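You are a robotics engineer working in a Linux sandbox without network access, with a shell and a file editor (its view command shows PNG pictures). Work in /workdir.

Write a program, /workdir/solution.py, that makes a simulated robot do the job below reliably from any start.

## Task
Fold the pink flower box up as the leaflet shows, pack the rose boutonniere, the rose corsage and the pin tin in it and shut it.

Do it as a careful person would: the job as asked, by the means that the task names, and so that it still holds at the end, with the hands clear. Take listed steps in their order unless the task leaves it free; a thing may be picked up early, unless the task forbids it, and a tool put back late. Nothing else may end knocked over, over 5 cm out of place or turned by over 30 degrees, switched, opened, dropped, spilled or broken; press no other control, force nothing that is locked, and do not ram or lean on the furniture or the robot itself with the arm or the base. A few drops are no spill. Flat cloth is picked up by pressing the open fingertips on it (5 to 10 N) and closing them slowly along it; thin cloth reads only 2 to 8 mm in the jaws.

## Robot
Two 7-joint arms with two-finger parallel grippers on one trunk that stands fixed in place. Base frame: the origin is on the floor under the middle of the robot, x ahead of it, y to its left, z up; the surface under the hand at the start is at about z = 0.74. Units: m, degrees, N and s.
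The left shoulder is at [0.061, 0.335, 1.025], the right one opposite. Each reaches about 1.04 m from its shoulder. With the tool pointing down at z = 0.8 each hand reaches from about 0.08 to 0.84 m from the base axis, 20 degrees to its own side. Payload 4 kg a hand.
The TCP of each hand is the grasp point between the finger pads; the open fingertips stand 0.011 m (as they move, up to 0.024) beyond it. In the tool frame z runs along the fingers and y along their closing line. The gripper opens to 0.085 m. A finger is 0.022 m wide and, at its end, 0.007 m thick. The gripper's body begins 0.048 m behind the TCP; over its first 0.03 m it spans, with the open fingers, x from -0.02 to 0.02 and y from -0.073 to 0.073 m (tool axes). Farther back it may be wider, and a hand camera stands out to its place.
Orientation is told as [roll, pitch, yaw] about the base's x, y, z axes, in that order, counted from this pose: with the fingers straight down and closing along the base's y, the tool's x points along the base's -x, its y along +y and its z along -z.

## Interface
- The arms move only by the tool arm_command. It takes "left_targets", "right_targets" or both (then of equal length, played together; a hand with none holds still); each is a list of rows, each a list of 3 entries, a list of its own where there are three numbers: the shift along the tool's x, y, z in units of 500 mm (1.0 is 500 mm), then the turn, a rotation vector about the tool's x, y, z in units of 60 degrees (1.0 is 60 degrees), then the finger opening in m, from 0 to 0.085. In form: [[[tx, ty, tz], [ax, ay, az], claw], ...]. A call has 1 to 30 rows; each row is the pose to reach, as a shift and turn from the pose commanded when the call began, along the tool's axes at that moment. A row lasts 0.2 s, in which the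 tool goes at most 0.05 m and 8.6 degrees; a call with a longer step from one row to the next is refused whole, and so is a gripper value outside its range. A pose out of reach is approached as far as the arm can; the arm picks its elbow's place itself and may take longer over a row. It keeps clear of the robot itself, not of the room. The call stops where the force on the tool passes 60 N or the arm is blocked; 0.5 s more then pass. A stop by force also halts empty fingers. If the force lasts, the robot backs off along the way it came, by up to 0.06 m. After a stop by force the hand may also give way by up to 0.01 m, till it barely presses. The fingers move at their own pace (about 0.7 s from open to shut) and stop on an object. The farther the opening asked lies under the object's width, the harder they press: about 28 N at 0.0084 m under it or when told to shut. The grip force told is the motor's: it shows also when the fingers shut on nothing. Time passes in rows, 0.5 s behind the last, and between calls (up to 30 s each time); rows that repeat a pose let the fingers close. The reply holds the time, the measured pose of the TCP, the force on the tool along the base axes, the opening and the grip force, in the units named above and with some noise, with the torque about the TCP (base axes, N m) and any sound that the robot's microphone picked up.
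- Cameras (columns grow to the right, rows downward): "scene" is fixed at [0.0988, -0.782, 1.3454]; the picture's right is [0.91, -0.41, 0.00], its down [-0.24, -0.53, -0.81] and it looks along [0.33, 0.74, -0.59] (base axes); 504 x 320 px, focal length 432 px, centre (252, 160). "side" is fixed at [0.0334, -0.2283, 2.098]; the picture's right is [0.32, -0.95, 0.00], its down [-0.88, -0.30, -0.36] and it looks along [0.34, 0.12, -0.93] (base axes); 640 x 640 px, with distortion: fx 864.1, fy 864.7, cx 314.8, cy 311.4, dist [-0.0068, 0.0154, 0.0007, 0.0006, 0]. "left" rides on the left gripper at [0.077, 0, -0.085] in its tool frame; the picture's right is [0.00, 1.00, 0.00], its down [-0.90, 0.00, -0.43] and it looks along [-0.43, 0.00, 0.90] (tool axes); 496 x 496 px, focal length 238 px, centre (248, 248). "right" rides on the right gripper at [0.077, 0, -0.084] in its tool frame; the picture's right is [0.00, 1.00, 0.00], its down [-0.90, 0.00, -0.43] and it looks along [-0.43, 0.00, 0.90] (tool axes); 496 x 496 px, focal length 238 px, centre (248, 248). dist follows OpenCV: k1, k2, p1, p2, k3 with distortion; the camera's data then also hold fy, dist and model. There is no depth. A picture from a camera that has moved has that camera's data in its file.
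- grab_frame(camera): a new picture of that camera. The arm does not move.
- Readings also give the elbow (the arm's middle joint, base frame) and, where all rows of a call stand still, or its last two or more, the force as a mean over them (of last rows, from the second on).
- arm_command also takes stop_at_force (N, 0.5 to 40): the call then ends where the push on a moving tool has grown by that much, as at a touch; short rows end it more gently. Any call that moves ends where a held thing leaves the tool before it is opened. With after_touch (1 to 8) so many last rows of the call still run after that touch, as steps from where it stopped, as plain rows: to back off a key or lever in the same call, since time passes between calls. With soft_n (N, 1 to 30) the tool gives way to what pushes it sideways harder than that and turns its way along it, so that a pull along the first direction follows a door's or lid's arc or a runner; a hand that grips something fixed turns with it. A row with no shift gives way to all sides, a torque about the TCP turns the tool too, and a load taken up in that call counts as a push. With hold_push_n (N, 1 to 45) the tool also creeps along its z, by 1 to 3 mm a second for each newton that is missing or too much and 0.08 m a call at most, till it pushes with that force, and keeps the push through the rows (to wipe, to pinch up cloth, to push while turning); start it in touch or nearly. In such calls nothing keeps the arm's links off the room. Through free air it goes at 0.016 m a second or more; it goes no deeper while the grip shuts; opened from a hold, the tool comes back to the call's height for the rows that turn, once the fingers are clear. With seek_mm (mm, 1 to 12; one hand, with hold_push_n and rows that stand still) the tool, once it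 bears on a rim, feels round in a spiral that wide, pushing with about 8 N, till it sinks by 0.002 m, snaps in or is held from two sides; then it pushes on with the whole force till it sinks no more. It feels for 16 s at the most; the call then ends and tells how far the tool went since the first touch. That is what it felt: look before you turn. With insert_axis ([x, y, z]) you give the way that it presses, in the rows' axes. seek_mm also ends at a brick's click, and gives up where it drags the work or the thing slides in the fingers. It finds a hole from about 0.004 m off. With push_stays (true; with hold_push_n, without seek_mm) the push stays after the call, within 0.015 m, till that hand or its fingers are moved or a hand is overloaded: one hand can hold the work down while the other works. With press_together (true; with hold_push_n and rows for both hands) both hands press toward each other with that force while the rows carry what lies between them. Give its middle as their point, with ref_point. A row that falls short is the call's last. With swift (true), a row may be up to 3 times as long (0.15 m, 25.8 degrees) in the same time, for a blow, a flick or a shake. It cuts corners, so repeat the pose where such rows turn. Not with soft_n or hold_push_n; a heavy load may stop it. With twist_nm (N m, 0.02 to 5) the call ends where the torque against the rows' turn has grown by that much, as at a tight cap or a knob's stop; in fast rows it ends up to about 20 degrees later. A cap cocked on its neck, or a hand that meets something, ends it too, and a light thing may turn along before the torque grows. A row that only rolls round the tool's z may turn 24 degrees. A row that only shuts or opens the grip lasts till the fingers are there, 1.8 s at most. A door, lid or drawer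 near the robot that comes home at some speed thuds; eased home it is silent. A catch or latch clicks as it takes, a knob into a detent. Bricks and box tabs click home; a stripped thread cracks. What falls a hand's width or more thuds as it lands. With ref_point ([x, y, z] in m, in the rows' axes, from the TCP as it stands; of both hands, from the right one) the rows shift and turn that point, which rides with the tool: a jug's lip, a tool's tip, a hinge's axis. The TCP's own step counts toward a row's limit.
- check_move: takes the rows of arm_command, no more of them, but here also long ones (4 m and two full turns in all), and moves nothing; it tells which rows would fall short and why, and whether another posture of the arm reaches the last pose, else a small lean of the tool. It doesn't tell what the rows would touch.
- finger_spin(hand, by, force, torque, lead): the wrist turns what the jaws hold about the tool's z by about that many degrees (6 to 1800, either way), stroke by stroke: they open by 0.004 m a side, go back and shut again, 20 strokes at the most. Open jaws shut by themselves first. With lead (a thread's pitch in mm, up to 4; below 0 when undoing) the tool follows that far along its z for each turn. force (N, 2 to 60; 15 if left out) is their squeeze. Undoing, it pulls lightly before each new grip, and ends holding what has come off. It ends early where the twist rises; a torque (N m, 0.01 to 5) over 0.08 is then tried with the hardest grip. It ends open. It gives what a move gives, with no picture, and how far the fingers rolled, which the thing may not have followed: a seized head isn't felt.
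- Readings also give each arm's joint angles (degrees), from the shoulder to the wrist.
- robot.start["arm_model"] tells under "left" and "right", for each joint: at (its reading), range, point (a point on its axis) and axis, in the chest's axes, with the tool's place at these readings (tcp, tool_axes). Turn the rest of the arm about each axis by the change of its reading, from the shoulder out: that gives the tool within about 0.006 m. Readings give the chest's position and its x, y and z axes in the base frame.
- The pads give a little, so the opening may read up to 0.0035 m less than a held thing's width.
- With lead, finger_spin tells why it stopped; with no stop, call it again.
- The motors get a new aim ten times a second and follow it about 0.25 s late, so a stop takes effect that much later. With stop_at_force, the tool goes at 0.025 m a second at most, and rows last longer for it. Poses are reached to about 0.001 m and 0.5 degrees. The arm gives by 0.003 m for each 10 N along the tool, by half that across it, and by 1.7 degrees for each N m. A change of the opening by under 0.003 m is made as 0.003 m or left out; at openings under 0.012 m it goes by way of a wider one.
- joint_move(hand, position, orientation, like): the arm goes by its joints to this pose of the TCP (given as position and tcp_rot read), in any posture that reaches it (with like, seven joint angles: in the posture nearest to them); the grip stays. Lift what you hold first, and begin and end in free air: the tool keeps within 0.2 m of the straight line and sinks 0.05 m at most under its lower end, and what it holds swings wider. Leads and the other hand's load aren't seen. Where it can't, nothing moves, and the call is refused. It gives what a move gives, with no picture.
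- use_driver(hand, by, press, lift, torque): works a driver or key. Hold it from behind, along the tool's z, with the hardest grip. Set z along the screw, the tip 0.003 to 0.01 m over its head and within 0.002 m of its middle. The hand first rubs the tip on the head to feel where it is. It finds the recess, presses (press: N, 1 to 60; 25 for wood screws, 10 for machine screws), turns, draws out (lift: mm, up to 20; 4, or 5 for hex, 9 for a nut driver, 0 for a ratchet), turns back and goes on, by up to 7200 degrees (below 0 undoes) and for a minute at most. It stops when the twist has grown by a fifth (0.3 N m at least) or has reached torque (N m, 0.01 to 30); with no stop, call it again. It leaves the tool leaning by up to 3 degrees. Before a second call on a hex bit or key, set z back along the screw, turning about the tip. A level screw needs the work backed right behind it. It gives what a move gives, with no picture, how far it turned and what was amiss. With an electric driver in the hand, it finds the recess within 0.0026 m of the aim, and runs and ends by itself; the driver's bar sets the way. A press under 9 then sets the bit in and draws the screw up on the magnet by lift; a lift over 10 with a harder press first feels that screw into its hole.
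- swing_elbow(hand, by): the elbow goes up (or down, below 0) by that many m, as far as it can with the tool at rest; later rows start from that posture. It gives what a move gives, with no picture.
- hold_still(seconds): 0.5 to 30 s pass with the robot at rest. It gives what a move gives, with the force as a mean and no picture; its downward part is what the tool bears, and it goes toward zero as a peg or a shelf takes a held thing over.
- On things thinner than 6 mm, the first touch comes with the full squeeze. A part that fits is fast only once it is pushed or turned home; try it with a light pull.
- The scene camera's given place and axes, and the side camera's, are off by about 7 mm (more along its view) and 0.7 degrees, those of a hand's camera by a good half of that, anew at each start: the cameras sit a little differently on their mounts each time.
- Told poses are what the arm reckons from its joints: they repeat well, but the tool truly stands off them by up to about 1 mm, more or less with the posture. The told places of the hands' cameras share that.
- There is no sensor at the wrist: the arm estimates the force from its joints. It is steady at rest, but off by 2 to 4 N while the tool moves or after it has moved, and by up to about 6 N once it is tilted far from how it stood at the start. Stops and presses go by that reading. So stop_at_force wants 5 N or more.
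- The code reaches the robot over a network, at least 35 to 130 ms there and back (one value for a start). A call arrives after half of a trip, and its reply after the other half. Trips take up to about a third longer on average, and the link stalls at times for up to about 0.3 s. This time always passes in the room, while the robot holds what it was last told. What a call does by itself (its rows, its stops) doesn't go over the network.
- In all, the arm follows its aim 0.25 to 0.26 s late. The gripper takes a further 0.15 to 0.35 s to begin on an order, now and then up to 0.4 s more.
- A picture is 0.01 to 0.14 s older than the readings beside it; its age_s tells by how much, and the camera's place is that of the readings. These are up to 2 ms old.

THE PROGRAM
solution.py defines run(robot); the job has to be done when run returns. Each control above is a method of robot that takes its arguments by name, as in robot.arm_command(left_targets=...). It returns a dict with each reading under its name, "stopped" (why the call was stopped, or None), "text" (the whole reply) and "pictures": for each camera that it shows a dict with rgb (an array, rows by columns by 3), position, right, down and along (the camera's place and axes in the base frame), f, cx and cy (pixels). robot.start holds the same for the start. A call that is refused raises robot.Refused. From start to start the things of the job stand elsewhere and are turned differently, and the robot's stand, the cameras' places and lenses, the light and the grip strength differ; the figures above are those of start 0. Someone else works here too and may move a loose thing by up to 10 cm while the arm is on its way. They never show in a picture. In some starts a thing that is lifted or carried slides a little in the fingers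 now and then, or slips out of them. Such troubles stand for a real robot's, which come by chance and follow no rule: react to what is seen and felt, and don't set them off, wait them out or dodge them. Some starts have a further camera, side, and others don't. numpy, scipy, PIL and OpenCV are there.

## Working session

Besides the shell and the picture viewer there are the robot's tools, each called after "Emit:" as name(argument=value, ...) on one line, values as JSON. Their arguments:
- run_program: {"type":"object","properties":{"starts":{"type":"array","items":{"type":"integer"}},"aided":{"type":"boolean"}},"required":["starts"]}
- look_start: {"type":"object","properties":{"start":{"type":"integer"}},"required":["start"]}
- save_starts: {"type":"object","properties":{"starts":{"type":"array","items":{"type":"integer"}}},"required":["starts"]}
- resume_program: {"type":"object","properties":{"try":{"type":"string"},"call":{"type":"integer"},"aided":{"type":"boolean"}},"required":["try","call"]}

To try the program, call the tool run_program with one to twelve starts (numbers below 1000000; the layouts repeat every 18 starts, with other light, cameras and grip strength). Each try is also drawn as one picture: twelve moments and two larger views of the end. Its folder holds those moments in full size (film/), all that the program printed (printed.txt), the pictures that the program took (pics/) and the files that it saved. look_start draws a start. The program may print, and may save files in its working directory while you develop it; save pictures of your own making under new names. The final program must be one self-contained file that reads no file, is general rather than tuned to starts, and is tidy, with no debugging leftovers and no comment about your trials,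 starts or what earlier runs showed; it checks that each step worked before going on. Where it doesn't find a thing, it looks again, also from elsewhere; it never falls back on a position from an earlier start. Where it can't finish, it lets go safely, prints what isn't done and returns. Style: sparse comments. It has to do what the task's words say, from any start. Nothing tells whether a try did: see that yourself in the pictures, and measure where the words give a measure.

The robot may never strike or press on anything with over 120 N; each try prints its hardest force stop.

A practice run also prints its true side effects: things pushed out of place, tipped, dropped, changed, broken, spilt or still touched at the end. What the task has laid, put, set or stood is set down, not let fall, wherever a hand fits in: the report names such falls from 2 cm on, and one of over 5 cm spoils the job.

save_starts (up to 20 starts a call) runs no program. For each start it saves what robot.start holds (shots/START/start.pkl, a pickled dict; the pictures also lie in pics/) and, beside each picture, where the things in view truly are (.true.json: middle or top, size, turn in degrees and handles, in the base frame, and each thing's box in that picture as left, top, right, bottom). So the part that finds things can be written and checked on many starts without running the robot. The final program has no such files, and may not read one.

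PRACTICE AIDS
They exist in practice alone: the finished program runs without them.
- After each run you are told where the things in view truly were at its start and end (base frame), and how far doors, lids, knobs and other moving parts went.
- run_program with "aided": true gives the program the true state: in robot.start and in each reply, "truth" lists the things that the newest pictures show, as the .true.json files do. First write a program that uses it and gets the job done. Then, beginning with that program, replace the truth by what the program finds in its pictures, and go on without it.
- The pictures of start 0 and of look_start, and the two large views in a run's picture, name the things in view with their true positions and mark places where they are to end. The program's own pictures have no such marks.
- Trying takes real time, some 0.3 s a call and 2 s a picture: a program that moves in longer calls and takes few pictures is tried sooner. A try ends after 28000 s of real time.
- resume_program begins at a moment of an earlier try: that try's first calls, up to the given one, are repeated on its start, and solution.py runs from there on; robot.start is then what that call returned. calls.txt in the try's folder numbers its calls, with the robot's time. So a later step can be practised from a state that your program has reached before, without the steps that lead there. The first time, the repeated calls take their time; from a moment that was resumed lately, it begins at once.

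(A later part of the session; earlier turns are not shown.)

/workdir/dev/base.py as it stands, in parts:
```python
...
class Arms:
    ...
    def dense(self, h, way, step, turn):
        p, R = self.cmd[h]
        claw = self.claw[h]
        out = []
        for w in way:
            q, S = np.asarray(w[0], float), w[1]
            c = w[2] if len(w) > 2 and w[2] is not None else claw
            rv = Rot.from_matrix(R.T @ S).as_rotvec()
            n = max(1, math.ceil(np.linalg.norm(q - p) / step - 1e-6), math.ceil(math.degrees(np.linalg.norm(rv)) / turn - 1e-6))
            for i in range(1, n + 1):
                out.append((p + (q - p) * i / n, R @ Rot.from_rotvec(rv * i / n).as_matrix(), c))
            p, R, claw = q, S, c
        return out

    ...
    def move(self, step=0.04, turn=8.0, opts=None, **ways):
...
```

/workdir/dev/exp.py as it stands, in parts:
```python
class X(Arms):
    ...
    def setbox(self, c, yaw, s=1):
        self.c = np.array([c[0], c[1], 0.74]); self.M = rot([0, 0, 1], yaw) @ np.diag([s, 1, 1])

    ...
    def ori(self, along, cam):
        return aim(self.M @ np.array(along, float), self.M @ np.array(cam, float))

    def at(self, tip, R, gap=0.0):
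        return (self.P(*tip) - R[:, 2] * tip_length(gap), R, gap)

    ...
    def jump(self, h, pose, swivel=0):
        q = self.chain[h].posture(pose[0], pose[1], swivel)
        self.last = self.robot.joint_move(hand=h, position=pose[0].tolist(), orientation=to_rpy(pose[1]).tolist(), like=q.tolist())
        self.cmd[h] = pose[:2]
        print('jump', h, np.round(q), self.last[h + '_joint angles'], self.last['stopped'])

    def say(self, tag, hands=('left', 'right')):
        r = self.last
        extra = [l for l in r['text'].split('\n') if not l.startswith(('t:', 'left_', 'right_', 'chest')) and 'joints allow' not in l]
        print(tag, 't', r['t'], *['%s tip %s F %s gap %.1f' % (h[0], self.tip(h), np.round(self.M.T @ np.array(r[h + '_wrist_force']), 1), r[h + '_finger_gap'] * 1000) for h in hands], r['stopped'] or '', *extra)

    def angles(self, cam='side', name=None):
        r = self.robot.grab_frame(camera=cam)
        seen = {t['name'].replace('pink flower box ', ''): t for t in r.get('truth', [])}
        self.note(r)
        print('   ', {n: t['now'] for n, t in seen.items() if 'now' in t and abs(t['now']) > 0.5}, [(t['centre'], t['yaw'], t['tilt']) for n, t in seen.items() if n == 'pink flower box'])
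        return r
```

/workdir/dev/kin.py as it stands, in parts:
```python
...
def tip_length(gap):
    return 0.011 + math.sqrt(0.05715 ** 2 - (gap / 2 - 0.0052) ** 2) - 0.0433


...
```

Emit:
run_program(starts=[0], aided=true)

```text
start 0: the program ran to its end; ended at 43 s after 31 calls; force stops 0; side effects: wedding box is still touched; picture: runs/004_start0/film.png
truly, at the start (base frame, m): pink flower box middle [0.463, -0.114, 0.741], turned -14.0 degrees; rose boutonniere middle [0.449, -0.391, 0.753], turned 7.0 degrees; pink flower box inside top [0.464, -0.113, 0.743], turned -14.0 degrees; rose corsage middle [0.588, 0.284, 0.755], turned 21.0 degrees; pin tin middle [0.357, -0.377, 0.75], turned -62.0 degrees; pink flower box left lid wing middle [0.414, 0.124, 0.741], turned to 0.0 degrees (shut 90.0, open 0.0); pink flower box lid middle [0.515, 0.096, 0.741], turned to 0.0 degrees (shut 90.0, open 0.0); pink flower box left back ear middle [0.377, 0.018, 0.741], turned to 0.0 degrees (shut 90.0, open 0.0); pink flower box back wall middle [0.49, -0.007, 0.741], turned to -0.0 degrees (shut 90.0, open 0.0); pink flower box lid flap middle [0.539, 0.194, 0.741], turned to 0.0 degrees (shut 90.0, open 0.0); pink flower box right lid wing middle [0.617, 0.074, 0.741], turned to 0.0 degrees (shut 90.0, open 0.0); pink flower box inner wall middle [0.421, -0.284, 0.741], turned to -0.0 degrees (shut 90.0, open 0.0); pink flower box wall top middle [0.429, -0.253, 0.741], turned to -0.0 degrees (shut 90.0, open 0.0); pink flower box right back ear middle [0.601, -0.037, 0.741], turned to 0.0 degrees (shut 90.0, open 0.0); pink flower box front wall middle [0.437, -0.222, 0.741], turned to -0.0 degrees (shut 90.0, open 0.0);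 pink flower box left side middle [0.351, -0.086, 0.741], turned to -0.0 degrees (shut 90.0, open 0.0)
truly, at the end (base frame, m): pink flower box middle [0.466, -0.114, 0.741], turned -13.0 degrees; rose boutonniere middle [0.449, -0.391, 0.753], turned 7.0 degrees; pink flower box inside top [0.466, -0.113, 0.743], turned -13.0 degrees; rose corsage middle [0.588, 0.284, 0.755], turned 21.0 degrees; pin tin middle [0.357, -0.377, 0.75], turned -62.0 degrees; pink flower box back wall middle [0.492, -0.007, 0.741], turned to 0.0 degrees (shut 90.0, open 0.0); pink flower box left side middle [0.353, -0.088, 0.741], turned to 0.0 degrees (shut 90.0, open 0.0); pink flower box left front ear middle [0.329, -0.192, 0.742], turned to 0.0 degrees (shut 90.0, open 0.0); pink flower box right back ear middle [0.603, -0.037, 0.742], turned to 0.0 degrees (shut 90.0, open 0.0); pink flower box right side middle [0.578, -0.141, 0.742], turned to 0.0 degrees (shut 90.0, open 0.0); pink flower box left back ear middle [0.379, 0.017, 0.742], turned to 0.0 degrees (shut 90.0, open 0.0); pink flower box lid middle [0.516, 0.096, 0.741], turned to -0.0 degrees (shut 90.0, open 0.0); pink flower box front wall middle [0.44, -0.222, 0.741], turned to -0.0 degrees (shut 90.0, open 0.0); pink flower box right lid wing middle [0.619, 0.075, 0.741], turned to 0.0 degrees (shut 90.0, open 0.0); pink flower box right front ear middle [0.553, -0.246, 0.742], turned to 0.0 degrees (shut 90.0, open 0.0); pink flower box wall top middle [0.433, -0.254, 0.741], turned to -0.0 degrees (shut 90.0, open 0.0)
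truly, parts that move: pink flower box left lid wing turns from 90 (shut) to 0 (open) degrees: 0 at the start, 0 to 0 on the way, 0 at the end; pink flower box lid turns from 90 (shut) to 0 (open) degrees: 0 at the start, 0 to 0 on the way, -0 at the end; pink flower box left back ear turns from 90 (shut) to 0 (open) degrees: 0 at the start, 0 to 0 on the way, 0 at the end; pink flower box back wall turns from 90 (shut) to 0 (open) degrees: -0 at the start, -0 to -0 on the way, 0 at the end; pink flower box lid flap turns from 90 (shut) to 0 (open) degrees: 0 at the start, 0 to 0 on the way, 0 at the end; pink flower box right lid wing turns from 90 (shut) to 0 (open) degrees: 0 at the start, 0 to 0 on the way, 0 at the end; pink flower box inner wall turns from 90 (shut) to 0 (open) degrees: -0 at the start, -0 to -0 on the way, -0 at the end; pink flower box wall top turns from 90 (shut) to 0 (open) degrees: -0 at the start, -0 to -0 on the way, -0 at the end
y as much as was asked; the commanded pose now lies on the row's line, as far along as the tool got stopped in row 10 (right hand): the force on the tool changed by as much as was asked; the commanded pose now lies on the row's line, as far along as the tool got
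up t 25.8 l tip [10.3 44.9  7.8] F [-0.5 -0.5  2.3] gap 0.0 r tip [-161.6  -20.1   -0.7] F [-0.3  0.2  1.1] gap 0.0 
up t 27.0 l tip [10.3 44.9  7.8] F [-0.6 -0.7  2.3] gap 0.0 r tip [-161.6  -20.     0.3] F [ 0.9 -0.3 -1. ] gap 0.0 
up t 28.2 l tip [10.3 44.9  7.8] F [-0.6 -0.7  2.2] gap 0.0 r tip [-161.6  -20.     0.2] F [ 1.1 -0.2 -1.1] gap 0.0 
    {} [([0.463, -0.114, 0.741], -14.0, 0)]
    {} [([0.463, -0.114, 0.741], -14.0, 0)]
in t 29.5 l tip [10.3 44.9  7.8] F [-0.6 -0.7  2.3] gap 0.0 r tip [-156.8  -20.1    0.2] F [-0.1  1.2 -0.4] gap 0.0 
in t 30.7 l tip [10.3 44.9  7.8] F [-0.7 -0.6  2.3] gap 0.0 r tip [-1.559e+02 -2.030e+01  1.000e-01] F [ 0.3  0.5 -0.2] gap 0.0 
in t 32.0 l tip [10.3 44.9  7.8] F [-0.6 -0.7  2.3] gap 0.0 r tip [-155.1  -20.5    0.2] F [-0.1  0.9 -0.4] gap 0.0 
in t 33.1 l tip [10.3 44.9  7.8] F [-0.6 -0.7  2.3] gap 0.0 r tip [-154.2  -20.3   -0. ] F [ 0.4  0.4 -0.5] gap 0.0 
in t 34.3 l tip [10.2 44.9  7.8] F [-0.7 -0.6  2.4] gap 0.0 r tip [-153.   -20.2    0.4] F [ 1.2  1.  -0.2] gap 0.0 
    {} [([0.466, -0.114, 0.741], -13.0, 0)]
lift 3 t 35.3 l tip [10.3 44.9  7.8] F [-0.6 -0.7  2.3] gap 0.0 r tip [-154.1  -20.     3.9] F [ 0.5  1.7 -1.1] gap 0.0 
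    {} [([0.466, -0.114, 0.741], -13.0, 0)]
lift 6 t 36.4 l tip [10.3 44.9  7.8] F [-0.6 -0.6  2.3] gap 0.0 r tip [-153.1  -20.4    6.8] F [ 0.6  0.1 -0.6] gap 0.0 
    {} [([0.466, -0.114, 0.741], -13.0, 0)]
lift 10 t 37.4 l tip [10.3 44.9  7.8] F [-0.6 -0.8  2.4] gap 0.0 r tip [-153.   -20.6   10.7] F [ 1.3 -0.2 -0.2] gap 0.0 
    {} [([0.466, -0.114, 0.741], -13.0, 0)]
lift 15 t 38.6 l tip [10.3 44.9  7.8] F [-0.6 -0.6  2.4] gap 0.0 r tip [-152.   -20.4   15.4] F [ 0.2  0.6 -0.3] gap 0.0 
    {} [([0.466, -0.114, 0.741], -13.0, 0)]
lift 20 t 39.8 l tip [10.3 44.9  7.8] F [-0.6 -0.7  2.3] gap 0.0 r tip [-150.5  -20.    20.3] F [ 0.1 -0.7  0. ] gap 0.0 
    {} [([0.466, -0.114, 0.741], -13.0, 0)]
lift 30 t 41.3 l tip [10.3 44.9  7.8] F [-0.6 -0.7  2.4] gap 0.0 r tip [-146.1  -20.1   29.2] F [-0.6 -0.2  0.4] gap 0.0 
    {} [([0.466, -0.114, 0.741], -13.0, 0)]
lift 40 t 42.7 l tip [10.3 44.9  7.8] F [-0.7 -0.7  2.4] gap 0.0 r tip [-140.   -20.1   37.1] F [1.  0.7 0.1] gap 0.0 
    {} [([0.466, -0.114, 0.741], -13.0, 0)]
```

```bash
cd /workdir/runs/004_start0; head -8 printed.txt | cut -c1-400
```

```text
jump left [ 27.  41.  -1.  87. -38.  51. -79.] [27.5, 40.9, 0.3, 87.0, -38.5, 51.6, -79.1] None
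jump right [ 44.  17.  -1. 120.   0.  42. 122.] [44.0, 17.3, 0.0, 120.5, 0.0, 42.0, 122.2] None
pre t 19.3 l tip [ 9.9 45.3 19.8] F [-0.3 -0.6  0.5] gap 0.0 r tip [-162.8  -20.6   14.5] F [ 0.7 -0.4  1.2] gap 0.0 
hold t 22.1 l tip [10.5 45.7  7.7] F [-0.7 -0.2  2.9] gap 0.0 r tip [-162.6  -20.4   14.8] F [0.2 0.1 1.2] gap 0.0 stopped in row 11 (left hand): the force on the tool changed by as much as was asked; the commanded pose now lies on the row's line, as far along as the tool got stopped in row 11 (left hand): the force on the tool changed by as much as was asked; the commanded pose now lies on the ro
table t 24.7 l tip [10.3 44.9  7.8] F [-0.7 -0.6  2.3] gap 0.0 r tip [-162.6  -19.9   -0.8] F [ 0.3 -0.2  1.4] gap 0.0 stopped in row 10 (right hand): the force on the tool changed by as much as was asked; the commanded pose now lies on the row's line, as far along as the tool got stopped in row 10 (right hand): the force on the tool changed by as much as was asked; the commanded pose now lies on 
up t 25.8 l tip [10.3 44.9  7.8] F [-0.5 -0.5  2.3] gap 0.0 r tip [-161.6  -20.1   -0.7] F [-0.3  0.2  1.1] gap 0.0 
up t 27.0 l tip [10.3 44.9  7.8] F [-0.6 -0.7  2.3] gap 0.0 r tip [-161.6  -20.     0.3] F [ 0.9 -0.3 -1. ] gap 0.0 
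up t 28.2 l tip [10.3 44.9  7.8] F [-0.6 -0.7  2.2] gap 0.0 r tip [-161.6  -20.     0.2] F [ 1.1 -0.2 -1.1] gap 0.0 
```

View /workdir/runs/004_start0/film.png

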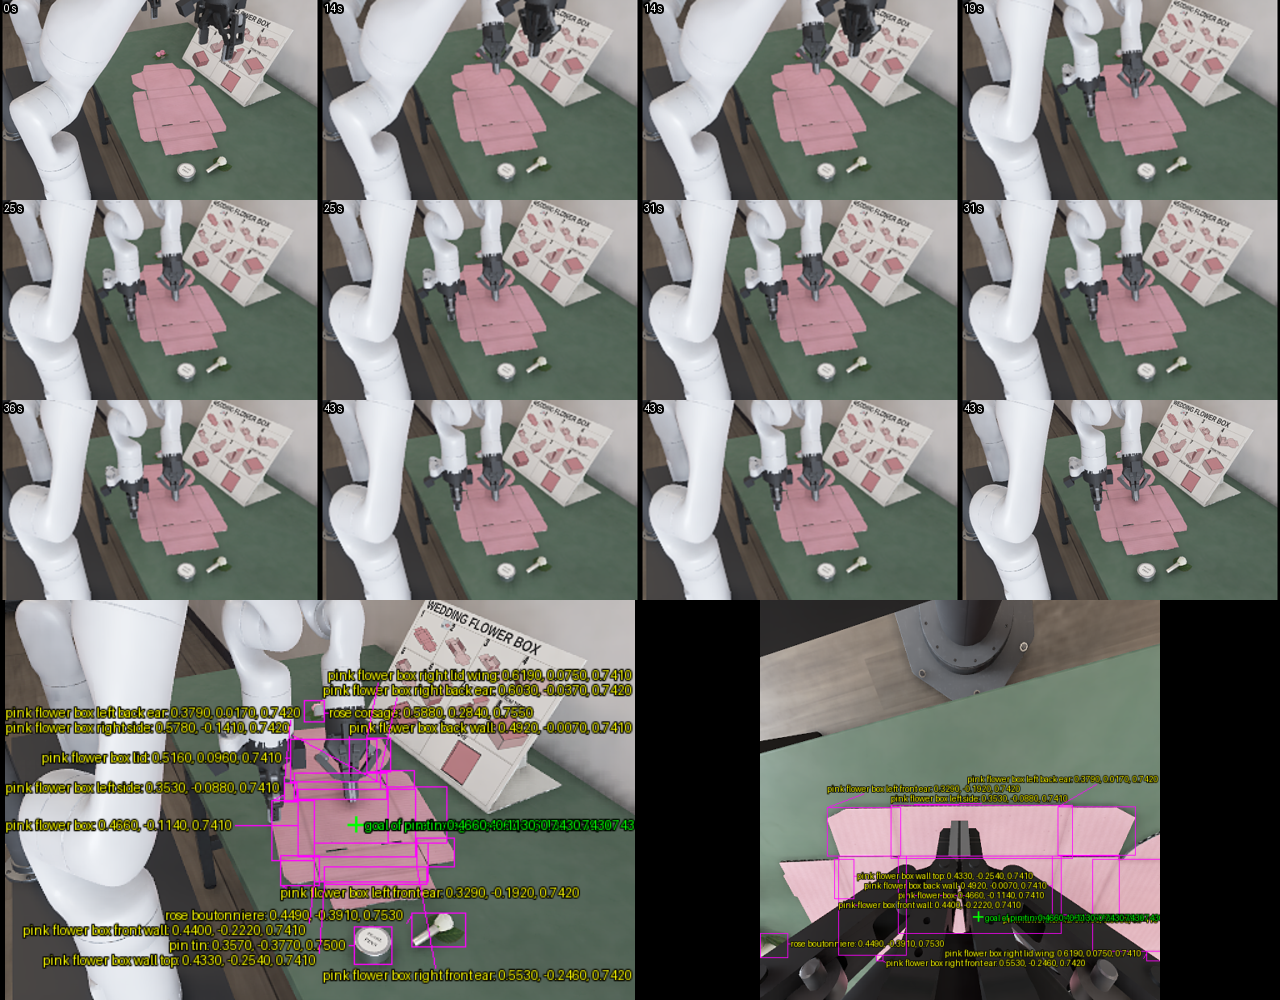

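```bash
cd /workdir; python3 - <<'EOF'
import re
s=open('dev/exp.py').read()
s=s.replace("r['stopped'] or '', *extra)","(r['stopped'] or '')[:60], *[e[:150] for e in extra if not e.startswith('stopped')])")
s=s.replace("    def angles(self","""    def hold(self, h, n=20):
        self.move(**{h: [self.cmd[h]] * 8}, opts=dict(hold_push_n=n, push_stays=True))

    def angles(self""")
open('dev/exp.py','w').write(s)
s=open('dev/kin.py').read()
s=s.replace("- 0.0433","- 0.0438")
open('dev/kin.py','w').write(s)
EOF
cat > dev/t2.py <<'EOF'


def run(robot):
    np.set_printoptions(suppress=True)
    A = X(robot)
    A.setbox((0.4633, -0.1142), -13.9)
    H = A.ori([0, -0.5, -0.866], [0, 1, 0])
    W = A.ori([0, 0, -1], [-1, 0, 0])
    A.move(left=[(*A.cmd['left'], 0)], right=[(*A.cmd['right'], 0)])
    A.jump('left', A.at((10, 25, 120), H))
    A.jump('right', A.at((-162, -20, 120), W))
    A.move(left=[A.at((10, 25, 20), H)], right=[A.at((-162, -20, 15), W)])
    A.move(left=[A.at((10, 25, -5), H)], step=0.002, opts=dict(stop_at_force=10)); A.say('hold')
    A.hold('left'); A.say('hold')
    A.move(right=[A.at((-162, -20, -8), W)], step=0.002, opts=dict(stop_at_force=5)); A.say('table')
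    z = 0.5
    for x in (-162, -157, -156, -155, -154, -153):
        A.move(right=[A.at((x, -20, z), W)] * 3); A.say('in')
    A.angles('right')
    for th in (3, 6, 10, 15, 20, 30, 40):
        r = 58.4 - 3
        A.move(right=[A.at((-86.5 - r * math.cos(math.radians(th)) - 11, -20, z + r * math.sin(math.radians(th))), W)] * 2, step=0.004); A.say('lift %d' % th)
        A.angles('left')
EOF
cat dev/base.py dev/kin.py dev/exp.py dev/t2.py > solution.py
```

```text
(no output)
```

Emit:
run_program(starts=[0], aided=true)

```text
start 0: the program ran to its end; ended at 42 s after 28 calls; force stops 0; side effects: wedding box is still touched; picture: runs/005_start0/film.png
truly, at the start (base frame, m): pink flower box middle [0.463, -0.114, 0.741], turned -14.0 degrees; rose boutonniere middle [0.449, -0.391, 0.753], turned 7.0 degrees; pink flower box inside top [0.464, -0.113, 0.743], turned -14.0 degrees; rose corsage middle [0.588, 0.284, 0.755], turned 21.0 degrees; pin tin middle [0.357, -0.377, 0.75], turned -62.0 degrees; pink flower box left lid wing middle [0.414, 0.124, 0.741], turned to 0.0 degrees (shut 90.0, open 0.0); pink flower box lid middle [0.515, 0.096, 0.741], turned to 0.0 degrees (shut 90.0, open 0.0); pink flower box left back ear middle [0.377, 0.018, 0.741], turned to 0.0 degrees (shut 90.0, open 0.0); pink flower box back wall middle [0.49, -0.007, 0.741], turned to -0.0 degrees (shut 90.0, open 0.0); pink flower box lid flap middle [0.539, 0.194, 0.741], turned to 0.0 degrees (shut 90.0, open 0.0); pink flower box right lid wing middle [0.617, 0.074, 0.741], turned to 0.0 degrees (shut 90.0, open 0.0); pink flower box inner wall middle [0.421, -0.284, 0.741], turned to -0.0 degrees (shut 90.0, open 0.0); pink flower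 box wall top middle [0.429, -0.253, 0.741], turned to -0.0 degrees (shut 90.0, open 0.0); pink flower box right back ear middle [0.601, -0.037, 0.741], turned to 0.0 degrees (shut 90.0, open 0.0); pink flower box front wall middle [0.437, -0.222, 0.741], turned to -0.0 degrees (shut 90.0, open 0.0); pink flower box left side middle [0.351, -0.086, 0.741], turned to -0.0 degrees (shut 90.0, open 0.0)
truly, at the end (base frame, m): pink flower box middle [0.465, -0.12, 0.741], turned -14.0 degrees; rose boutonniere middle [0.449, -0.391, 0.753], turned 7.0 degrees; pink flower box inside top [0.465, -0.118, 0.743], turned -14.0 degrees; rose corsage middle [0.588, 0.284, 0.755], turned 21.0 degrees; pin tin middle [0.357, -0.377, 0.75], turned -62.0 degrees; pink flower box left side middle [0.352, -0.092, 0.742], turned to 1.1 degrees (shut 90.0, open 0.0); pink flower box back wall middle [0.491, -0.012, 0.741], turned to 0.1 degrees (shut 90.0, open 0.0); pink flower box left front ear middle [0.327, -0.197, 0.742], turned to -0.0 degrees (shut 90.0, open 0.0); pink flower box right side middle [0.577, -0.147, 0.742], turned to 0.1 degrees (shut 90.0, open 0.0); pink flower box right back ear middle [0.602, -0.043, 0.742], turned to 0.1 degrees (shut 90.0, open 0.0); pink flower box left back ear middle [0.378, 0.012, 0.742], turned to 0.0 degrees (shut 90.0, open 0.0); pink flower box front wall middle [0.438, -0.227, 0.742], turned to 0.0 degrees (shut 90.0, open 0.0); pink flower box right front ear middle [0.551, -0.252, 0.742], turned to -0.0 degrees (shut 90.0, open 0.0); pink flower box lid middle [0.516, 0.09, 0.742], turned to -0.0 degrees (shut 90.0, open 0.0); pink flower box wall top middle [0.43, -0.259, 0.742], turned to -0.0 degrees (shut 90.0, open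 0.0); pink flower box right lid wing middle [0.618, 0.069, 0.742], turned to 0.0 degrees (shut 90.0, open 0.0)
truly, parts that move: pink flower box left lid wing turns from 90 (shut) to 0 (open) degrees: 0 at the start, 0 to 0 on the way, 0 at the end; pink flower box lid turns from 90 (shut) to 0 (open) degrees: 0 at the start, 0 to 0 on the way, -0 at the end; pink flower box left back ear turns from 90 (shut) to 0 (open) degrees: 0 at the start, 0 to 0.1 on the way, 0 at the end; pink flower box back wall turns from 90 (shut) to 0 (open) degrees: -0 at the start, -0 to 0.1 on the way, 0.1 at the end; pink flower box lid flap turns from 90 (shut) to 0 (open) degrees: 0 at the start, 0 to 0 on the way, 0 at the end; pink flower box right lid wing turns from 90 (shut) to 0 (open) degrees: 0 at the start, 0 to 0 on the way, 0 at the end; pink flower box inner wall turns from 90 (shut) to 0 (open) degrees: -0 at the start, -0 to -0 on the way, -0 at the end; pink flower box wall top turns from 90 (shut) to 0 (open) degrees: -0 at the start, -0 to -0 on the way, -0 at the end
21.7] None
hold t 22.0 l tip [10.1 25.7  8.2] F [-0.9 -0.7  2.2] gap 0.0 r tip [-162.4  -20.1   15.2] F [ 0.4 -0.5  1.5] gap 0.0 stopped in row 11 (left hand): the force on the tool changed
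hold t 24.1 l tip [12.7 21.   7.7] F [-3.5  5.3 19.5] gap 0.0 r tip [-162.8  -19.9   15.3] F [ 0.3 -0.7  1.3] gap 0.0 
table t 26.7 l tip [12.7 20.8  7.7] F [-3.5  5.2 19.4] gap 0.0 r tip [-162.5  -19.9   -0.1] F [-0.5  1.5  2.3] gap 0.0 stopped in row 10 (right hand): the force on the tool change
in t 27.9 l tip [12.9 20.7  7.7] F [-3.3  5.1 19.4] gap 0.0 r tip [-162.5  -19.9    0.1] F [-0.4  1.7  2.2] gap 0.0 
in t 29.0 l tip [12.9 20.7  7.7] F [-3.3  4.9 19.3] gap 0.0 r tip [-157.5  -19.7    0.2] F [0.4 1.1 0.3] gap 0.0 
in t 30.2 l tip [12.9 20.6  7.7] F [-3.2  4.8 19.3] gap 0.0 r tip [-155.7  -20.     0.2] F [ 0.4 -0.1  0. ] gap 0.0 
in t 31.4 l tip [12.8 20.8  7.7] F [-3.2  4.7 19.2] gap 0.0 r tip [-155.3  -20.1    0.5] F [ 0.3  0.7 -0.1] gap 0.0 
in t 32.5 l tip [12.9 20.6  7.7] F [-3.   4.6 19.2] gap 0.0 r tip [-154.6  -20.2    0.3] F [ 0.2  0.7 -1. ] gap 0.0 
in t 33.7 l tip [12.9 20.6  7.7] F [-3.   4.5 19.2] gap 0.0 r tip [-153.8  -20.3    0.7] F [ 0.3  1.3 -0.4] gap 0.0 
    {} [([0.464, -0.119, 0.741], -14.0, 0)]
lift 3 t 34.7 l tip [13.  20.6  7.7] F [-2.7  4.4 19.1] gap 0.0 r tip [-153.3  -20.     3.1] F [ 0.  -0.1 -1.2] gap 0.0 
    {'left side': 0.6} [([0.464, -0.119, 0.741], -14.0, 0)]
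lift 6 t 35.7 l tip [13.2 20.4  7.7] F [-2.7  4.1 19.2] gap 0.0 r tip [-151.7  -19.6    5.8] F [-1.7 -1.8  0.5] gap 0.0 
    {'left side': 1.1} [([0.464, -0.119, 0.741], -14.0, 0)]
lift 10 t 36.9 l tip [13.1 20.4  7.7] F [-2.6  4.9 20.5] gap 0.0 r tip [-151.9  -20.    10.6] F [ 0.4 -0.  -0.8] gap 0.0 
    {'left side': 1.1} [([0.464, -0.119, 0.741], -14.0, 0)]
lift 15 t 38.1 l tip [13.1 20.3  7.7] F [-2.6  4.9 20.6] gap 0.0 r tip [-151.4  -20.2   14.8] F [ 0.1  0.5 -0.2] gap 0.0 
    {'left side': 1.1} [([0.464, -0.12, 0.741], -14.0, 0)]
lift 20 t 39.3 l tip [13.4 20.   7.7] F [-2.4  4.8 20.4] gap 0.0 r tip [-149.7  -20.3   19.3] F [ 0.4  0.2 -1.4] gap 0.0 
    {'left side': 1.1} [([0.465, -0.12, 0.741], -14.0, 0)]
lift 30 t 40.7 l tip [13.4 20.   7.7] F [-2.3  4.8 20.5] gap 0.0 r tip [-145.3  -19.6   28. ] F [-0.3  0.2 -1.2] gap 0.0 
    {'left side': 1.1} [([0.465, -0.12, 0.741], -14.0, 0)]
lift 40 t 42.2 l tip [13.5 20.   7.7] F [-2.3  4.6 20.5] gap 0.0 r tip [-140.4  -20.1   36. ] F [ 0.9  1.2 -0.6] gap 0.0 
    {'left side': 1.1} [([0.465, -0.12, 0.741], -14.0, 0)]
```

```bash
cd /workdir/runs/; d=$(ls -d */ | tail -1); head -14 $d/printed.txt | cut -c1-300
```

```text
jump left [ 29.  41.  -1.  86. -38.  50. -81.] [29.9, 41.2, 0.6, 86.4, -39.0, 50.5, -80.6] None
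jump right [ 44.  17.  -1. 120.   0.  42. 122.] [43.3, 17.4, -0.9, 120.4, 0.4, 42.1, 121.7] None
hold t 22.0 l tip [10.1 25.7  8.2] F [-0.9 -0.7  2.2] gap 0.0 r tip [-162.4  -20.1   15.2] F [ 0.4 -0.5  1.5] gap 0.0 stopped in row 11 (left hand): the force on the tool changed
hold t 24.1 l tip [12.7 21.   7.7] F [-3.5  5.3 19.5] gap 0.0 r tip [-162.8  -19.9   15.3] F [ 0.3 -0.7  1.3] gap 0.0 
table t 26.7 l tip [12.7 20.8  7.7] F [-3.5  5.2 19.4] gap 0.0 r tip [-162.5  -19.9   -0.1] F [-0.5  1.5  2.3] gap 0.0 stopped in row 10 (right hand): the force on the tool change
in t 27.9 l tip [12.9 20.7  7.7] F [-3.3  5.1 19.4] gap 0.0 r tip [-162.5  -19.9    0.1] F [-0.4  1.7  2.2] gap 0.0 
in t 29.0 l tip [12.9 20.7  7.7] F [-3.3  4.9 19.3] gap 0.0 r tip [-157.5  -19.7    0.2] F [0.4 1.1 0.3] gap 0.0 
in t 30.2 l tip [12.9 20.6  7.7] F [-3.2  4.8 19.3] gap 0.0 r tip [-155.7  -20.     0.2] F [ 0.4 -0.1  0. ] gap 0.0 
in t 31.4 l tip [12.8 20.8  7.7] F [-3.2  4.7 19.2] gap 0.0 r tip [-155.3  -20.1    0.5] F [ 0.3  0.7 -0.1] gap 0.0 
in t 32.5 l tip [12.9 20.6  7.7] F [-3.   4.6 19.2] gap 0.0 r tip [-154.6  -20.2    0.3] F [ 0.2  0.7 -1. ] gap 0.0 
in t 33.7 l tip [12.9 20.6  7.7] F [-3.   4.5 19.2] gap 0.0 r tip [-153.8  -20.3    0.7] F [ 0.3  1.3 -0.4] gap 0.0 
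    {} [([0.464, -0.119, 0.741], -14.0, 0)]
lift 3 t 34.7 l tip [13.  20.6  7.7] F [-2.7  4.4 19.1] gap 0.0 r tip [-153.3  -20.     3.1] F [ 0.  -0.1 -1.2] gap 0.0 
    {'left side': 0.6} [([0.464, -0.119, 0.741], -14.0, 0)]
```

```bash
cd /workdir; python3 - <<'EOF'
s=open('dev/exp.py').read()
s=s.replace("""        self.move(**{h: [self.cmd[h]] * 8}, opts=dict(hold_push_n=n, push_stays=True))
""","""        p, R = self.cmd[h]
        self.move(**{h: [(p - [0, 0, n * 0.00027], R)] * 2}, step=0.002)
""")
open('dev/exp.py','w').write(s)
EOF
cat > dev/t2.py <<'EOF'


def run(robot):
    np.set_printoptions(suppress=True)
    A = X(robot)
    A.setbox((0.4633, -0.1142), -13.9)
    H = A.ori([0, -0.5, -0.866], [0, 1, 0])
    W = A.ori([0, 0, -1], [-1, 0, 0])
    A.move(left=[(*A.cmd['left'], 0)], right=[(*A.cmd['right'], 0)])
    A.jump('left', A.at((10, 25, 120), H))
    A.jump('right', A.at((-162, -20, 120), W))
    A.move(left=[A.at((10, 25, 20), H)], right=[A.at((-162, -20, 15), W)])
    A.move(left=[A.at((10, 25, -5), H)], step=0.002, opts=dict(stop_at_force=10))
    A.hold('left'); A.say('hold')
    z = 0.5
    for x in (-162, -155, -153, -152, -151, -150, -149):
        A.move(right=[A.at((x, -20, z), W)] * 3); A.say('in')
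    A.angles('right')
    for th in (3, 6, 10, 20, 30, 45):
        r = 149 - 11 - 86.5
        A.move(right=[A.at((-86.5 - r * math.cos(math.radians(th)) - 11, -20, z + r * math.sin(math.radians(th))), W)] * 2, step=0.004); A.say('lift %d' % th)
        A.angles('left')
EOF
cat dev/base.py dev/kin.py dev/exp.py dev/t2.py > solution.py
```

```text
(no output)
```

Emit:
run_program(starts=[0], aided=true)

```text
start 0: the program ran to its end; ended at 39 s after 26 calls; force stops 0; side effects: wedding box is still touched; picture: runs/006_start0/film.png
truly, at the start (base frame, m): pink flower box middle [0.463, -0.114, 0.741], turned -14.0 degrees; rose boutonniere middle [0.449, -0.391, 0.753], turned 7.0 degrees; pink flower box inside top [0.464, -0.113, 0.743], turned -14.0 degrees; rose corsage middle [0.588, 0.284, 0.755], turned 21.0 degrees; pin tin middle [0.357, -0.377, 0.75], turned -62.0 degrees; pink flower box left lid wing middle [0.414, 0.124, 0.741], turned to 0.0 degrees (shut 90.0, open 0.0); pink flower box lid middle [0.515, 0.096, 0.741], turned to 0.0 degrees (shut 90.0, open 0.0); pink flower box left back ear middle [0.377, 0.018, 0.741], turned to 0.0 degrees (shut 90.0, open 0.0); pink flower box back wall middle [0.49, -0.007, 0.741], turned to -0.0 degrees (shut 90.0, open 0.0); pink flower box lid flap middle [0.539, 0.194, 0.741], turned to 0.0 degrees (shut 90.0, open 0.0); pink flower box right lid wing middle [0.617, 0.074, 0.741], turned to 0.0 degrees (shut 90.0, open 0.0); pink flower box inner wall middle [0.421, -0.284, 0.741], turned to -0.0 degrees (shut 90.0, open 0.0); pink flower box wall top middle [0.429, -0.253, 0.741], turned to -0.0 degrees (shut 90.0, open 0.0); pink flower box right back ear middle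 [0.601, -0.037, 0.741], turned to 0.0 degrees (shut 90.0, open 0.0); pink flower box front wall middle [0.437, -0.222, 0.741], turned to -0.0 degrees (shut 90.0, open 0.0); pink flower box left side middle [0.351, -0.086, 0.741], turned to -0.0 degrees (shut 90.0, open 0.0)
truly, at the end (base frame, m): pink flower box middle [0.467, -0.116, 0.741], turned -13.0 degrees; rose boutonniere middle [0.449, -0.391, 0.753], turned 7.0 degrees; pink flower box inside top [0.468, -0.114, 0.743], turned -13.0 degrees; rose corsage middle [0.588, 0.284, 0.755], turned 21.0 degrees; pin tin middle [0.357, -0.377, 0.75], turned -62.0 degrees; pink flower box left side middle [0.355, -0.09, 0.742], turned to 0.3 degrees (shut 90.0, open 0.0); pink flower box back wall middle [0.493, -0.008, 0.741], turned to 0.0 degrees (shut 90.0, open 0.0); pink flower box left front ear middle [0.331, -0.195, 0.742], turned to 0.0 degrees (shut 90.0, open 0.0); pink flower box right side middle [0.58, -0.142, 0.742], turned to 0.0 degrees (shut 90.0, open 0.0); pink flower box right back ear middle [0.604, -0.038, 0.742], turned to 0.0 degrees (shut 90.0, open 0.0); pink flower box left back ear middle [0.379, 0.015, 0.742], turned to 0.0 degrees (shut 90.0, open 0.0); pink flower box front wall middle [0.442, -0.224, 0.742], turned to 0.0 degrees (shut 90.0, open 0.0); pink flower box lid middle [0.517, 0.095, 0.741], turned to -0.0 degrees (shut 90.0, open 0.0); pink flower box right front ear middle [0.555, -0.247, 0.742], turned to -0.0 degrees (shut 90.0, open 0.0); pink flower box wall top middle [0.435, -0.256, 0.742], turned to -0.0 degrees (shut 90.0, open 0.0); pink flower box right lid wing middle [0.619, 0.074, 0.742], turned to 0.0 degrees (shut 90.0, open 0.0)
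truly, parts that move: pink flower box left lid wing turns from 90 (shut) to 0 (open) degrees: 0 at the start, 0 to 0 on the way, 0 at the end; pink flower box lid turns from 90 (shut) to 0 (open) degrees: 0 at the start, 0 to 0 on the way, -0 at the end; pink flower box left back ear turns from 90 (shut) to 0 (open) degrees: 0 at the start, 0 to 0 on the way, 0 at the end; pink flower box back wall turns from 90 (shut) to 0 (open) degrees: -0 at the start, -0 to -0 on the way, 0 at the end; pink flower box lid flap turns from 90 (shut) to 0 (open) degrees: 0 at the start, 0 to 0 on the way, 0 at the end; pink flower box right lid wing turns from 90 (shut) to 0 (open) degrees: 0 at the start, 0 to 0 on the way, 0 at the end; pink flower box inner wall turns from 90 (shut) to 0 (open) degrees: -0 at the start, -0 to -0 on the way, -0 at the end; pink flower box wall top turns from 90 (shut) to 0 (open) degrees: -0 at the start, -0 to -0 on the way, -0 at the end
jump left [ 29.  41.  -1.  86. -38.  50. -81.] [29.9, 41.2, 0.6, 86.4, -39.0, 50.5, -80.6] None
jump right [ 44.  17.  -1. 120.   0.  42. 122.] [43.3, 17.4, -0.9, 120.4, 0.4, 42.1, 121.7] None
hold t 23.3 l tip [10.6 25.   7.9] F [-3.2  1.8  9.7] gap 0.0 r tip [-162.5  -20.    15.3] F [ 0.4 -0.4  1.3] gap 0.0 
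in t 24.5 l tip [10.7 24.9  7.9] F [-3.1  1.6  9.7] gap 0.0 r tip [-162.9  -19.8    0.7] F [-0.2 -0.1  1.1] gap 0.0 
in t 25.6 l tip [10.8 24.9  7.9] F [-3.   1.6  9.7] gap 0.0 r tip [-155.6  -19.9    0.9] F [-0.6  1.   0.9] gap 0.0 
in t 26.8 l tip [11.5 24.6  7.9] F [-1.7 -0.4  8.5] gap 0.0 r tip [-154.4  -20.7    0.5] F [-2.7  0.2  1.3] gap 0.0 
in t 28.2 l tip [12.5 24.8  7.8] F [-0.5 -0.2  8. ] gap 0.0 r tip [-153.4  -20.6    0.7] F [-4.8  0.8  1.9] gap 0.0 
in t 29.4 l tip [12.7 24.9  7.8] F [-0.  -0.3  7.9] gap 0.0 r tip [-152.9  -20.6    0.7] F [-5.2  0.8  1.7] gap 0.0 
in t 30.5 l tip [13.2 24.9  7.8] F [ 0.3 -0.4  7.8] gap 0.0 r tip [-152.6  -20.9    0.5] F [-5.6  0.9  1.8] gap 0.0 
in t 31.7 l tip [13.8 24.9  7.8] F [ 0.9 -0.9  7.4] gap 0.0 r tip [-151.2  -20.9    0.6] F [-6.  -0.6  1.9] gap 0.0 
    {} [([0.467, -0.116, 0.741], -13.0, 0)]
lift 3 t 32.7 l tip [13.9 24.9  7.8] F [ 1.  -0.9  7.4] gap 0.0 r tip [-151.   -21.3    3.2] F [-4.1 -0.6  0.1] gap 0.0 
    {'left side': 2.5} [([0.467, -0.116, 0.741], -13.0, 0)]
lift 6 t 33.7 l tip [13.9 24.9  7.8] F [ 1.1 -0.9  7.4] gap 0.0 r tip [-151.2  -21.2    5.4] F [-3.2  0.3 -1.2] gap 0.0 
    {'left side': 4.6} [([0.467, -0.116, 0.741], -13.0, 0)]
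lift 10 t 34.7 l tip [13.9 24.8  7.8] F [ 1.1 -1.   7.5] gap 0.0 r tip [-148.3  -20.4    9.7] F [-1.3  0.9  0.7] gap 0.0 
    {} [([0.468, -0.116, 0.741], -13.0, 0)]
lift 20 t 36.2 l tip [13.9 24.8  7.8] F [ 1.2 -0.9  7.4] gap 0.0 r tip [-146.6  -19.7   18.8] F [ 1.  -0.5 -0.2] gap 0.0 
    {} [([0.468, -0.116, 0.741], -13.0, 0)]
lift 30 t 37.6 l tip [13.9 24.8  7.8] F [ 1.1 -1.   7.5] gap 0.0 r tip [-142.   -19.9   26.8] F [ 0.6 -0.1  0.6] gap 0.0 
    {} [([0.467, -0.116, 0.741], -13.0, 0)]
lift 45 t 39.2 l tip [13.9 24.8  7.8] F [ 1.1 -1.1  7.4] gap 0.0 r tip [-134.4  -19.8   37.3] F [-0.3 -0.2 -1.8] gap 0.0 
    {} [([0.467, -0.116, 0.741], -13.0, 0)]
```

```bash
cd /workdir; cat > dev/t2.py <<'EOF'


def run(robot):
    np.set_printoptions(suppress=True)
    A = X(robot)
    A.setbox((0.4633, -0.1142), -13.9)
    H = A.ori([0, -0.34, -0.94], [0, 1, 0])
    W = A.ori([0, 0, -1], [-1, 0, 0])
    A.move(left=[(*A.cmd['left'], 0)], right=[(*A.cmd['right'], 0)])
    A.jump('left', A.at((10, 25, 120), H))
    A.jump('right', A.at((-162, -20, 120), W))
    A.move(left=[A.at((10, 25, 20), H)], right=[A.at((-162, -20, 15), W)])
    A.move(left=[A.at((10, 25, -5), H)], step=0.002, opts=dict(stop_at_force=10))
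    A.hold('left', 48); A.say('hold')
    z = 0.3
    for x in (-162, -153, -149, -146):
        A.move(right=[A.at((x, -20, z), W)] * 3); A.say('in')
    A.angles('left')
    r = 146 - 11 - 86.5
    def arc(a, b):
        return [A.at((-86.5 - r * math.cos(math.radians(th)) - 11, -20, z + 56 * math.sin(math.radians(th))), W) for th in np.linspace(a, b, 4)[1:]]
    last = 0
    for th in (10, 20, 30, 45, 60):
        A.move(right=arc(last, th) + [arc(last, th)[-1]] * 2); A.say('lift %d' % th, ['right'])
        last = th
        A.angles('left')
    A.move(right=[A.at((-170, -20, 50), W)] * 2, step=0.01); A.say('off', ['right'])
    A.angles('left')
EOF
cat dev/base.py dev/kin.py dev/exp.py dev/t2.py > solution.py
```

```text
(no output)
```

Emit:
run_program(starts=[0], aided=true)

```text
start 0: the program ran to its end; ended at 40 s after 23 calls; force stops 0; side effects: wedding box is still touched; picture: runs/007_start0/film.png
truly, at the start (base frame, m): pink flower box middle [0.463, -0.114, 0.741], turned -14.0 degrees; rose boutonniere middle [0.449, -0.391, 0.753], turned 7.0 degrees; pink flower box inside top [0.464, -0.113, 0.743], turned -14.0 degrees; rose corsage middle [0.588, 0.284, 0.755], turned 21.0 degrees; pin tin middle [0.357, -0.377, 0.75], turned -62.0 degrees; pink flower box left lid wing middle [0.414, 0.124, 0.741], turned to 0.0 degrees (shut 90.0, open 0.0); pink flower box lid middle [0.515, 0.096, 0.741], turned to 0.0 degrees (shut 90.0, open 0.0); pink flower box left back ear middle [0.377, 0.018, 0.741], turned to 0.0 degrees (shut 90.0, open 0.0); pink flower box back wall middle [0.49, -0.007, 0.741], turned to -0.0 degrees (shut 90.0, open 0.0); pink flower box lid flap middle [0.539, 0.194, 0.741], turned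 to 0.0 degrees (shut 90.0, open 0.0); pink flower box right lid wing middle [0.617, 0.074, 0.741], turned to 0.0 degrees (shut 90.0, open 0.0); pink flower box inner wall middle [0.421, -0.284, 0.741], turned to -0.0 degrees (shut 90.0, open 0.0); pink flower box wall top middle [0.429, -0.253, 0.741], turned to -0.0 degrees (shut 90.0, open 0.0); pink flower box right back ear middle [0.601, -0.037, 0.741], turned to 0.0 degrees (shut 90.0, open 0.0); pink flower box front wall middle [0.437, -0.222, 0.741], turned to -0.0 degrees (shut 90.0, open 0.0); pink flower box left side middle [0.351, -0.086, 0.741], turned to -0.0 degrees (shut 90.0, open 0.0)
truly, at the end (base frame, m): pink flower box middle [0.468, -0.117, 0.741], turned -13.0 degrees; rose boutonniere middle [0.449, -0.391, 0.753], turned 7.0 degrees; pink flower box inside top [0.469, -0.115, 0.743], turned -13.0 degrees; rose corsage middle [0.588, 0.284, 0.755], turned 21.0 degrees; pin tin middle [0.357, -0.377, 0.75], turned -62.0 degrees; pink flower box back wall middle [0.494, -0.009, 0.741], turned to 0.1 degrees (shut 90.0, open 0.0); pink flower box left side middle [0.356, -0.091, 0.741], turned to 0.0 degrees (shut 90.0, open 0.0); pink flower box right side middle [0.581, -0.143, 0.742], turned to 0.1 degrees (shut 90.0, open 0.0); pink flower box left front ear middle [0.332, -0.195, 0.742], turned to 0.0 degrees (shut 90.0, open 0.0); pink flower box right back ear middle [0.605, -0.038, 0.742], turned to 0.1 degrees (shut 90.0, open 0.0); pink flower box front wall middle [0.443, -0.225, 0.742], turned to 0.0 degrees (shut 90.0, open 0.0); pink flower box left back ear middle [0.38, 0.014, 0.742], turned to 0.2 degrees (shut 90.0, open 0.0); pink flower box right front ear middle [0.557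, -0.248, 0.742], turned to -0.0 degrees (shut 90.0, open 0.0); pink flower box wall top middle [0.436, -0.256, 0.742], turned to -0.0 degrees (shut 90.0, open 0.0); pink flower box lid middle [0.518, 0.094, 0.742], turned to -0.0 degrees (shut 90.0, open 0.0); pink flower box inner wall middle [0.429, -0.287, 0.742], turned to -0.0 degrees (shut 90.0, open 0.0)
truly, parts that move: pink flower box left lid wing turns from 90 (shut) to 0 (open) degrees: 0 at the start, 0 to 0 on the way, 0 at the end; pink flower box lid turns from 90 (shut) to 0 (open) degrees: 0 at the start, -0.1 to 0 on the way, -0 at the end; pink flower box left back ear turns from 90 (shut) to 0 (open) degrees: 0 at the start, 0 to 0.2 on the way, 0.2 at the end; pink flower box back wall turns from 90 (shut) to 0 (open) degrees: -0 at the start, -0 to 0.1 on the way, 0.1 at the end; pink flower box lid flap turns from 90 (shut) to 0 (open) degrees: 0 at the start, 0 to 0 on the way, 0 at the end; pink flower box right lid wing turns from 90 (shut) to 0 (open) degrees: 0 at the start, 0 to 0 on the way, 0 at the end; pink flower box inner wall turns from 90 (shut) to 0 (open) degrees: -0 at the start, -0 to -0 on the way, -0 at the end; pink flower box wall top turns from 90 (shut) to 0 (open) degrees: -0 at the start, -0 to -0 on the way, -0 at the end
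jump left [ 34.  41.  -1.  81. -23.  53. -98.] [34.8, 41.4, 0.0, 80.8, -23.5, 52.8, -97.3] None
jump right [ 44.  17.  -1. 120.   0.  42. 122.] [43.5, 17.2, -0.9, 120.6, 0.6, 41.9, 121.5] None
hold t 25.3 l tip [10.  25.1  5.9] F [-7.6  4.4 22.5] gap 0.0 r tip [-162.4  -20.7   15.7] F [1.1 0.4 0.9] gap 0.0 
in t 26.5 l tip [10.1 25.1  5.9] F [-7.5  4.3 22.4] gap 0.0 r tip [-162.1  -20.8    1.1] F [0.2 0.1 1.5] gap 0.0 
in t 27.7 l tip [11.4 24.6  5.8] F [-6.   3.9 21.4] gap 0.0 r tip [-154.2  -20.3    1.1] F [-5.  -0.8  1.2] gap 0.0 
in t 28.8 l tip [13.2 24.1  5.9] F [-3.8  2.3 20.8] gap 0.0 r tip [-151.9  -21.5    1.3] F [-7.5 -0.9  0.5] gap 0.0 
in t 30.0 l tip [14.7 24.1  5.9] F [-2.4  1.7 19.9] gap 0.0 r tip [-150.1  -21.7    1.1] F [-7.1  0.3  1.5] gap 0.0 
    {} [([0.468, -0.116, 0.741], -13.0, 0)]
lift 10 t 31.6 r tip [-149.   -21.9    9. ] F [-4.6 -1.7 -2. ] gap 0.0 
    {'left side': 7.9} [([0.468, -0.117, 0.741], -13.0, 0)]
lift 20 t 33.2 r tip [-143.5  -20.8   20.1] F [ 0.6  1.2 -0.5] gap 0.0 
    {} [([0.468, -0.117, 0.741], -13.0, 0)]
lift 30 t 34.9 r tip [-140.   -20.6   28.6] F [ 2.1  0.1 -1.1] gap 0.0 
    {} [([0.468, -0.117, 0.741], -13.0, 0)]
lift 45 t 36.5 r tip [-132.4  -20.3   40.2] F [ 0.8 -0.9 -1.5] gap 0.0 
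    {} [([0.468, -0.117, 0.741], -13.0, 0)]
lift 60 t 38.1 r tip [-122.3  -20.3   49.3] F [-0.2  1.1  0.4] gap 0.0 
    {} [([0.468, -0.117, 0.741], -13.0, 0)]
off t 39.9 r tip [-170.5  -20.5   50.7] F [2.1 0.7 0.2] gap 0.0 
    {} [([0.468, -0.117, 0.741], -13.0, 0)]
```

```bash
cd /workdir; python3 - <<'EOF'
s=open('dev/exp.py').read()
s=s.replace("    def angles(self","""    def F(self, h):
        return self.M.T @ np.array(self.last[h + '_wrist_force'])

    def nudge(self, h, d):
        p, R = self.cmd[h]
        self.move(**{h: [(p + self.M @ np.array(d, float) / 1000, R)] * 3}, step=0.003)

    def press(self, h, want, gain=(0.6, 0.6, 0.45), n=3):
        for _ in range(n):
            self.nudge(h, (self.F(h) - want) * gain)

    def cmdtip(self, h):
        p, R = self.cmd[h]
        return self.M.T @ (p + R[:, 2] * tip_length(self.claw[h]) - self.c) * 1000

    def angles(self""")
open('dev/exp.py','w').write(s)
EOF
cat > dev/t2.py <<'EOF'


def run(robot):
    np.set_printoptions(suppress=True)
    A = X(robot)
    A.setbox((0.4633, -0.1142), -13.9)
    H = A.ori([0, -0.34, -0.94], [0, 1, 0])
    W = A.ori([0, 0, -1], [-1, 0, 0])
    A.move(left=[(*A.cmd['left'], 0)], right=[(*A.cmd['right'], 0)])
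    A.jump('left', A.at((10, 10, 120), H))
    A.jump('right', A.at((-162, -10, 120), W))
    A.move(left=[A.at((10, 10, 20), H)], right=[A.at((-162, -10, 15), W)])
    A.move(left=[A.at((10, 10, -5), H)], step=0.002, opts=dict(stop_at_force=10))
    A.press('left', np.array([0, 0, 15]), n=1)
    A.press('left', np.array([5, 0, 32])); A.say('hold')
    z = -0.5
    for x in (-162, -153, -149, -146):
        A.move(right=[A.at((x, -10, z), W)] * 3); A.say('in', ['right'])
    A.move(right=[A.at((-143, -10, z), W)] * 3); A.say('in')
    A.angles('left')
    r = 143 - 11 - 86.5
    def arc(a, b):
        return [A.at((-86.5 - r * math.cos(math.radians(th)) - 11, -10, z + 54 * math.sin(math.radians(th))), W) for th in np.linspace(a, b, 4)[1:]]
    last = 0
    for th in (10, 20, 30, 45, 60):
        A.move(right=arc(last, th) + [arc(last, th)[-1]] * 2); A.say('lift %d' % th, ['right'])
        last = th
        A.angles('left')
    A.move(right=[A.at((-170, -10, 50), W)] * 2, step=0.01); A.say('off', ['right'])
    A.angles('left')
EOF
cat dev/base.py dev/kin.py dev/exp.py dev/t2.py > solution.py
```

```text
(no output)
```

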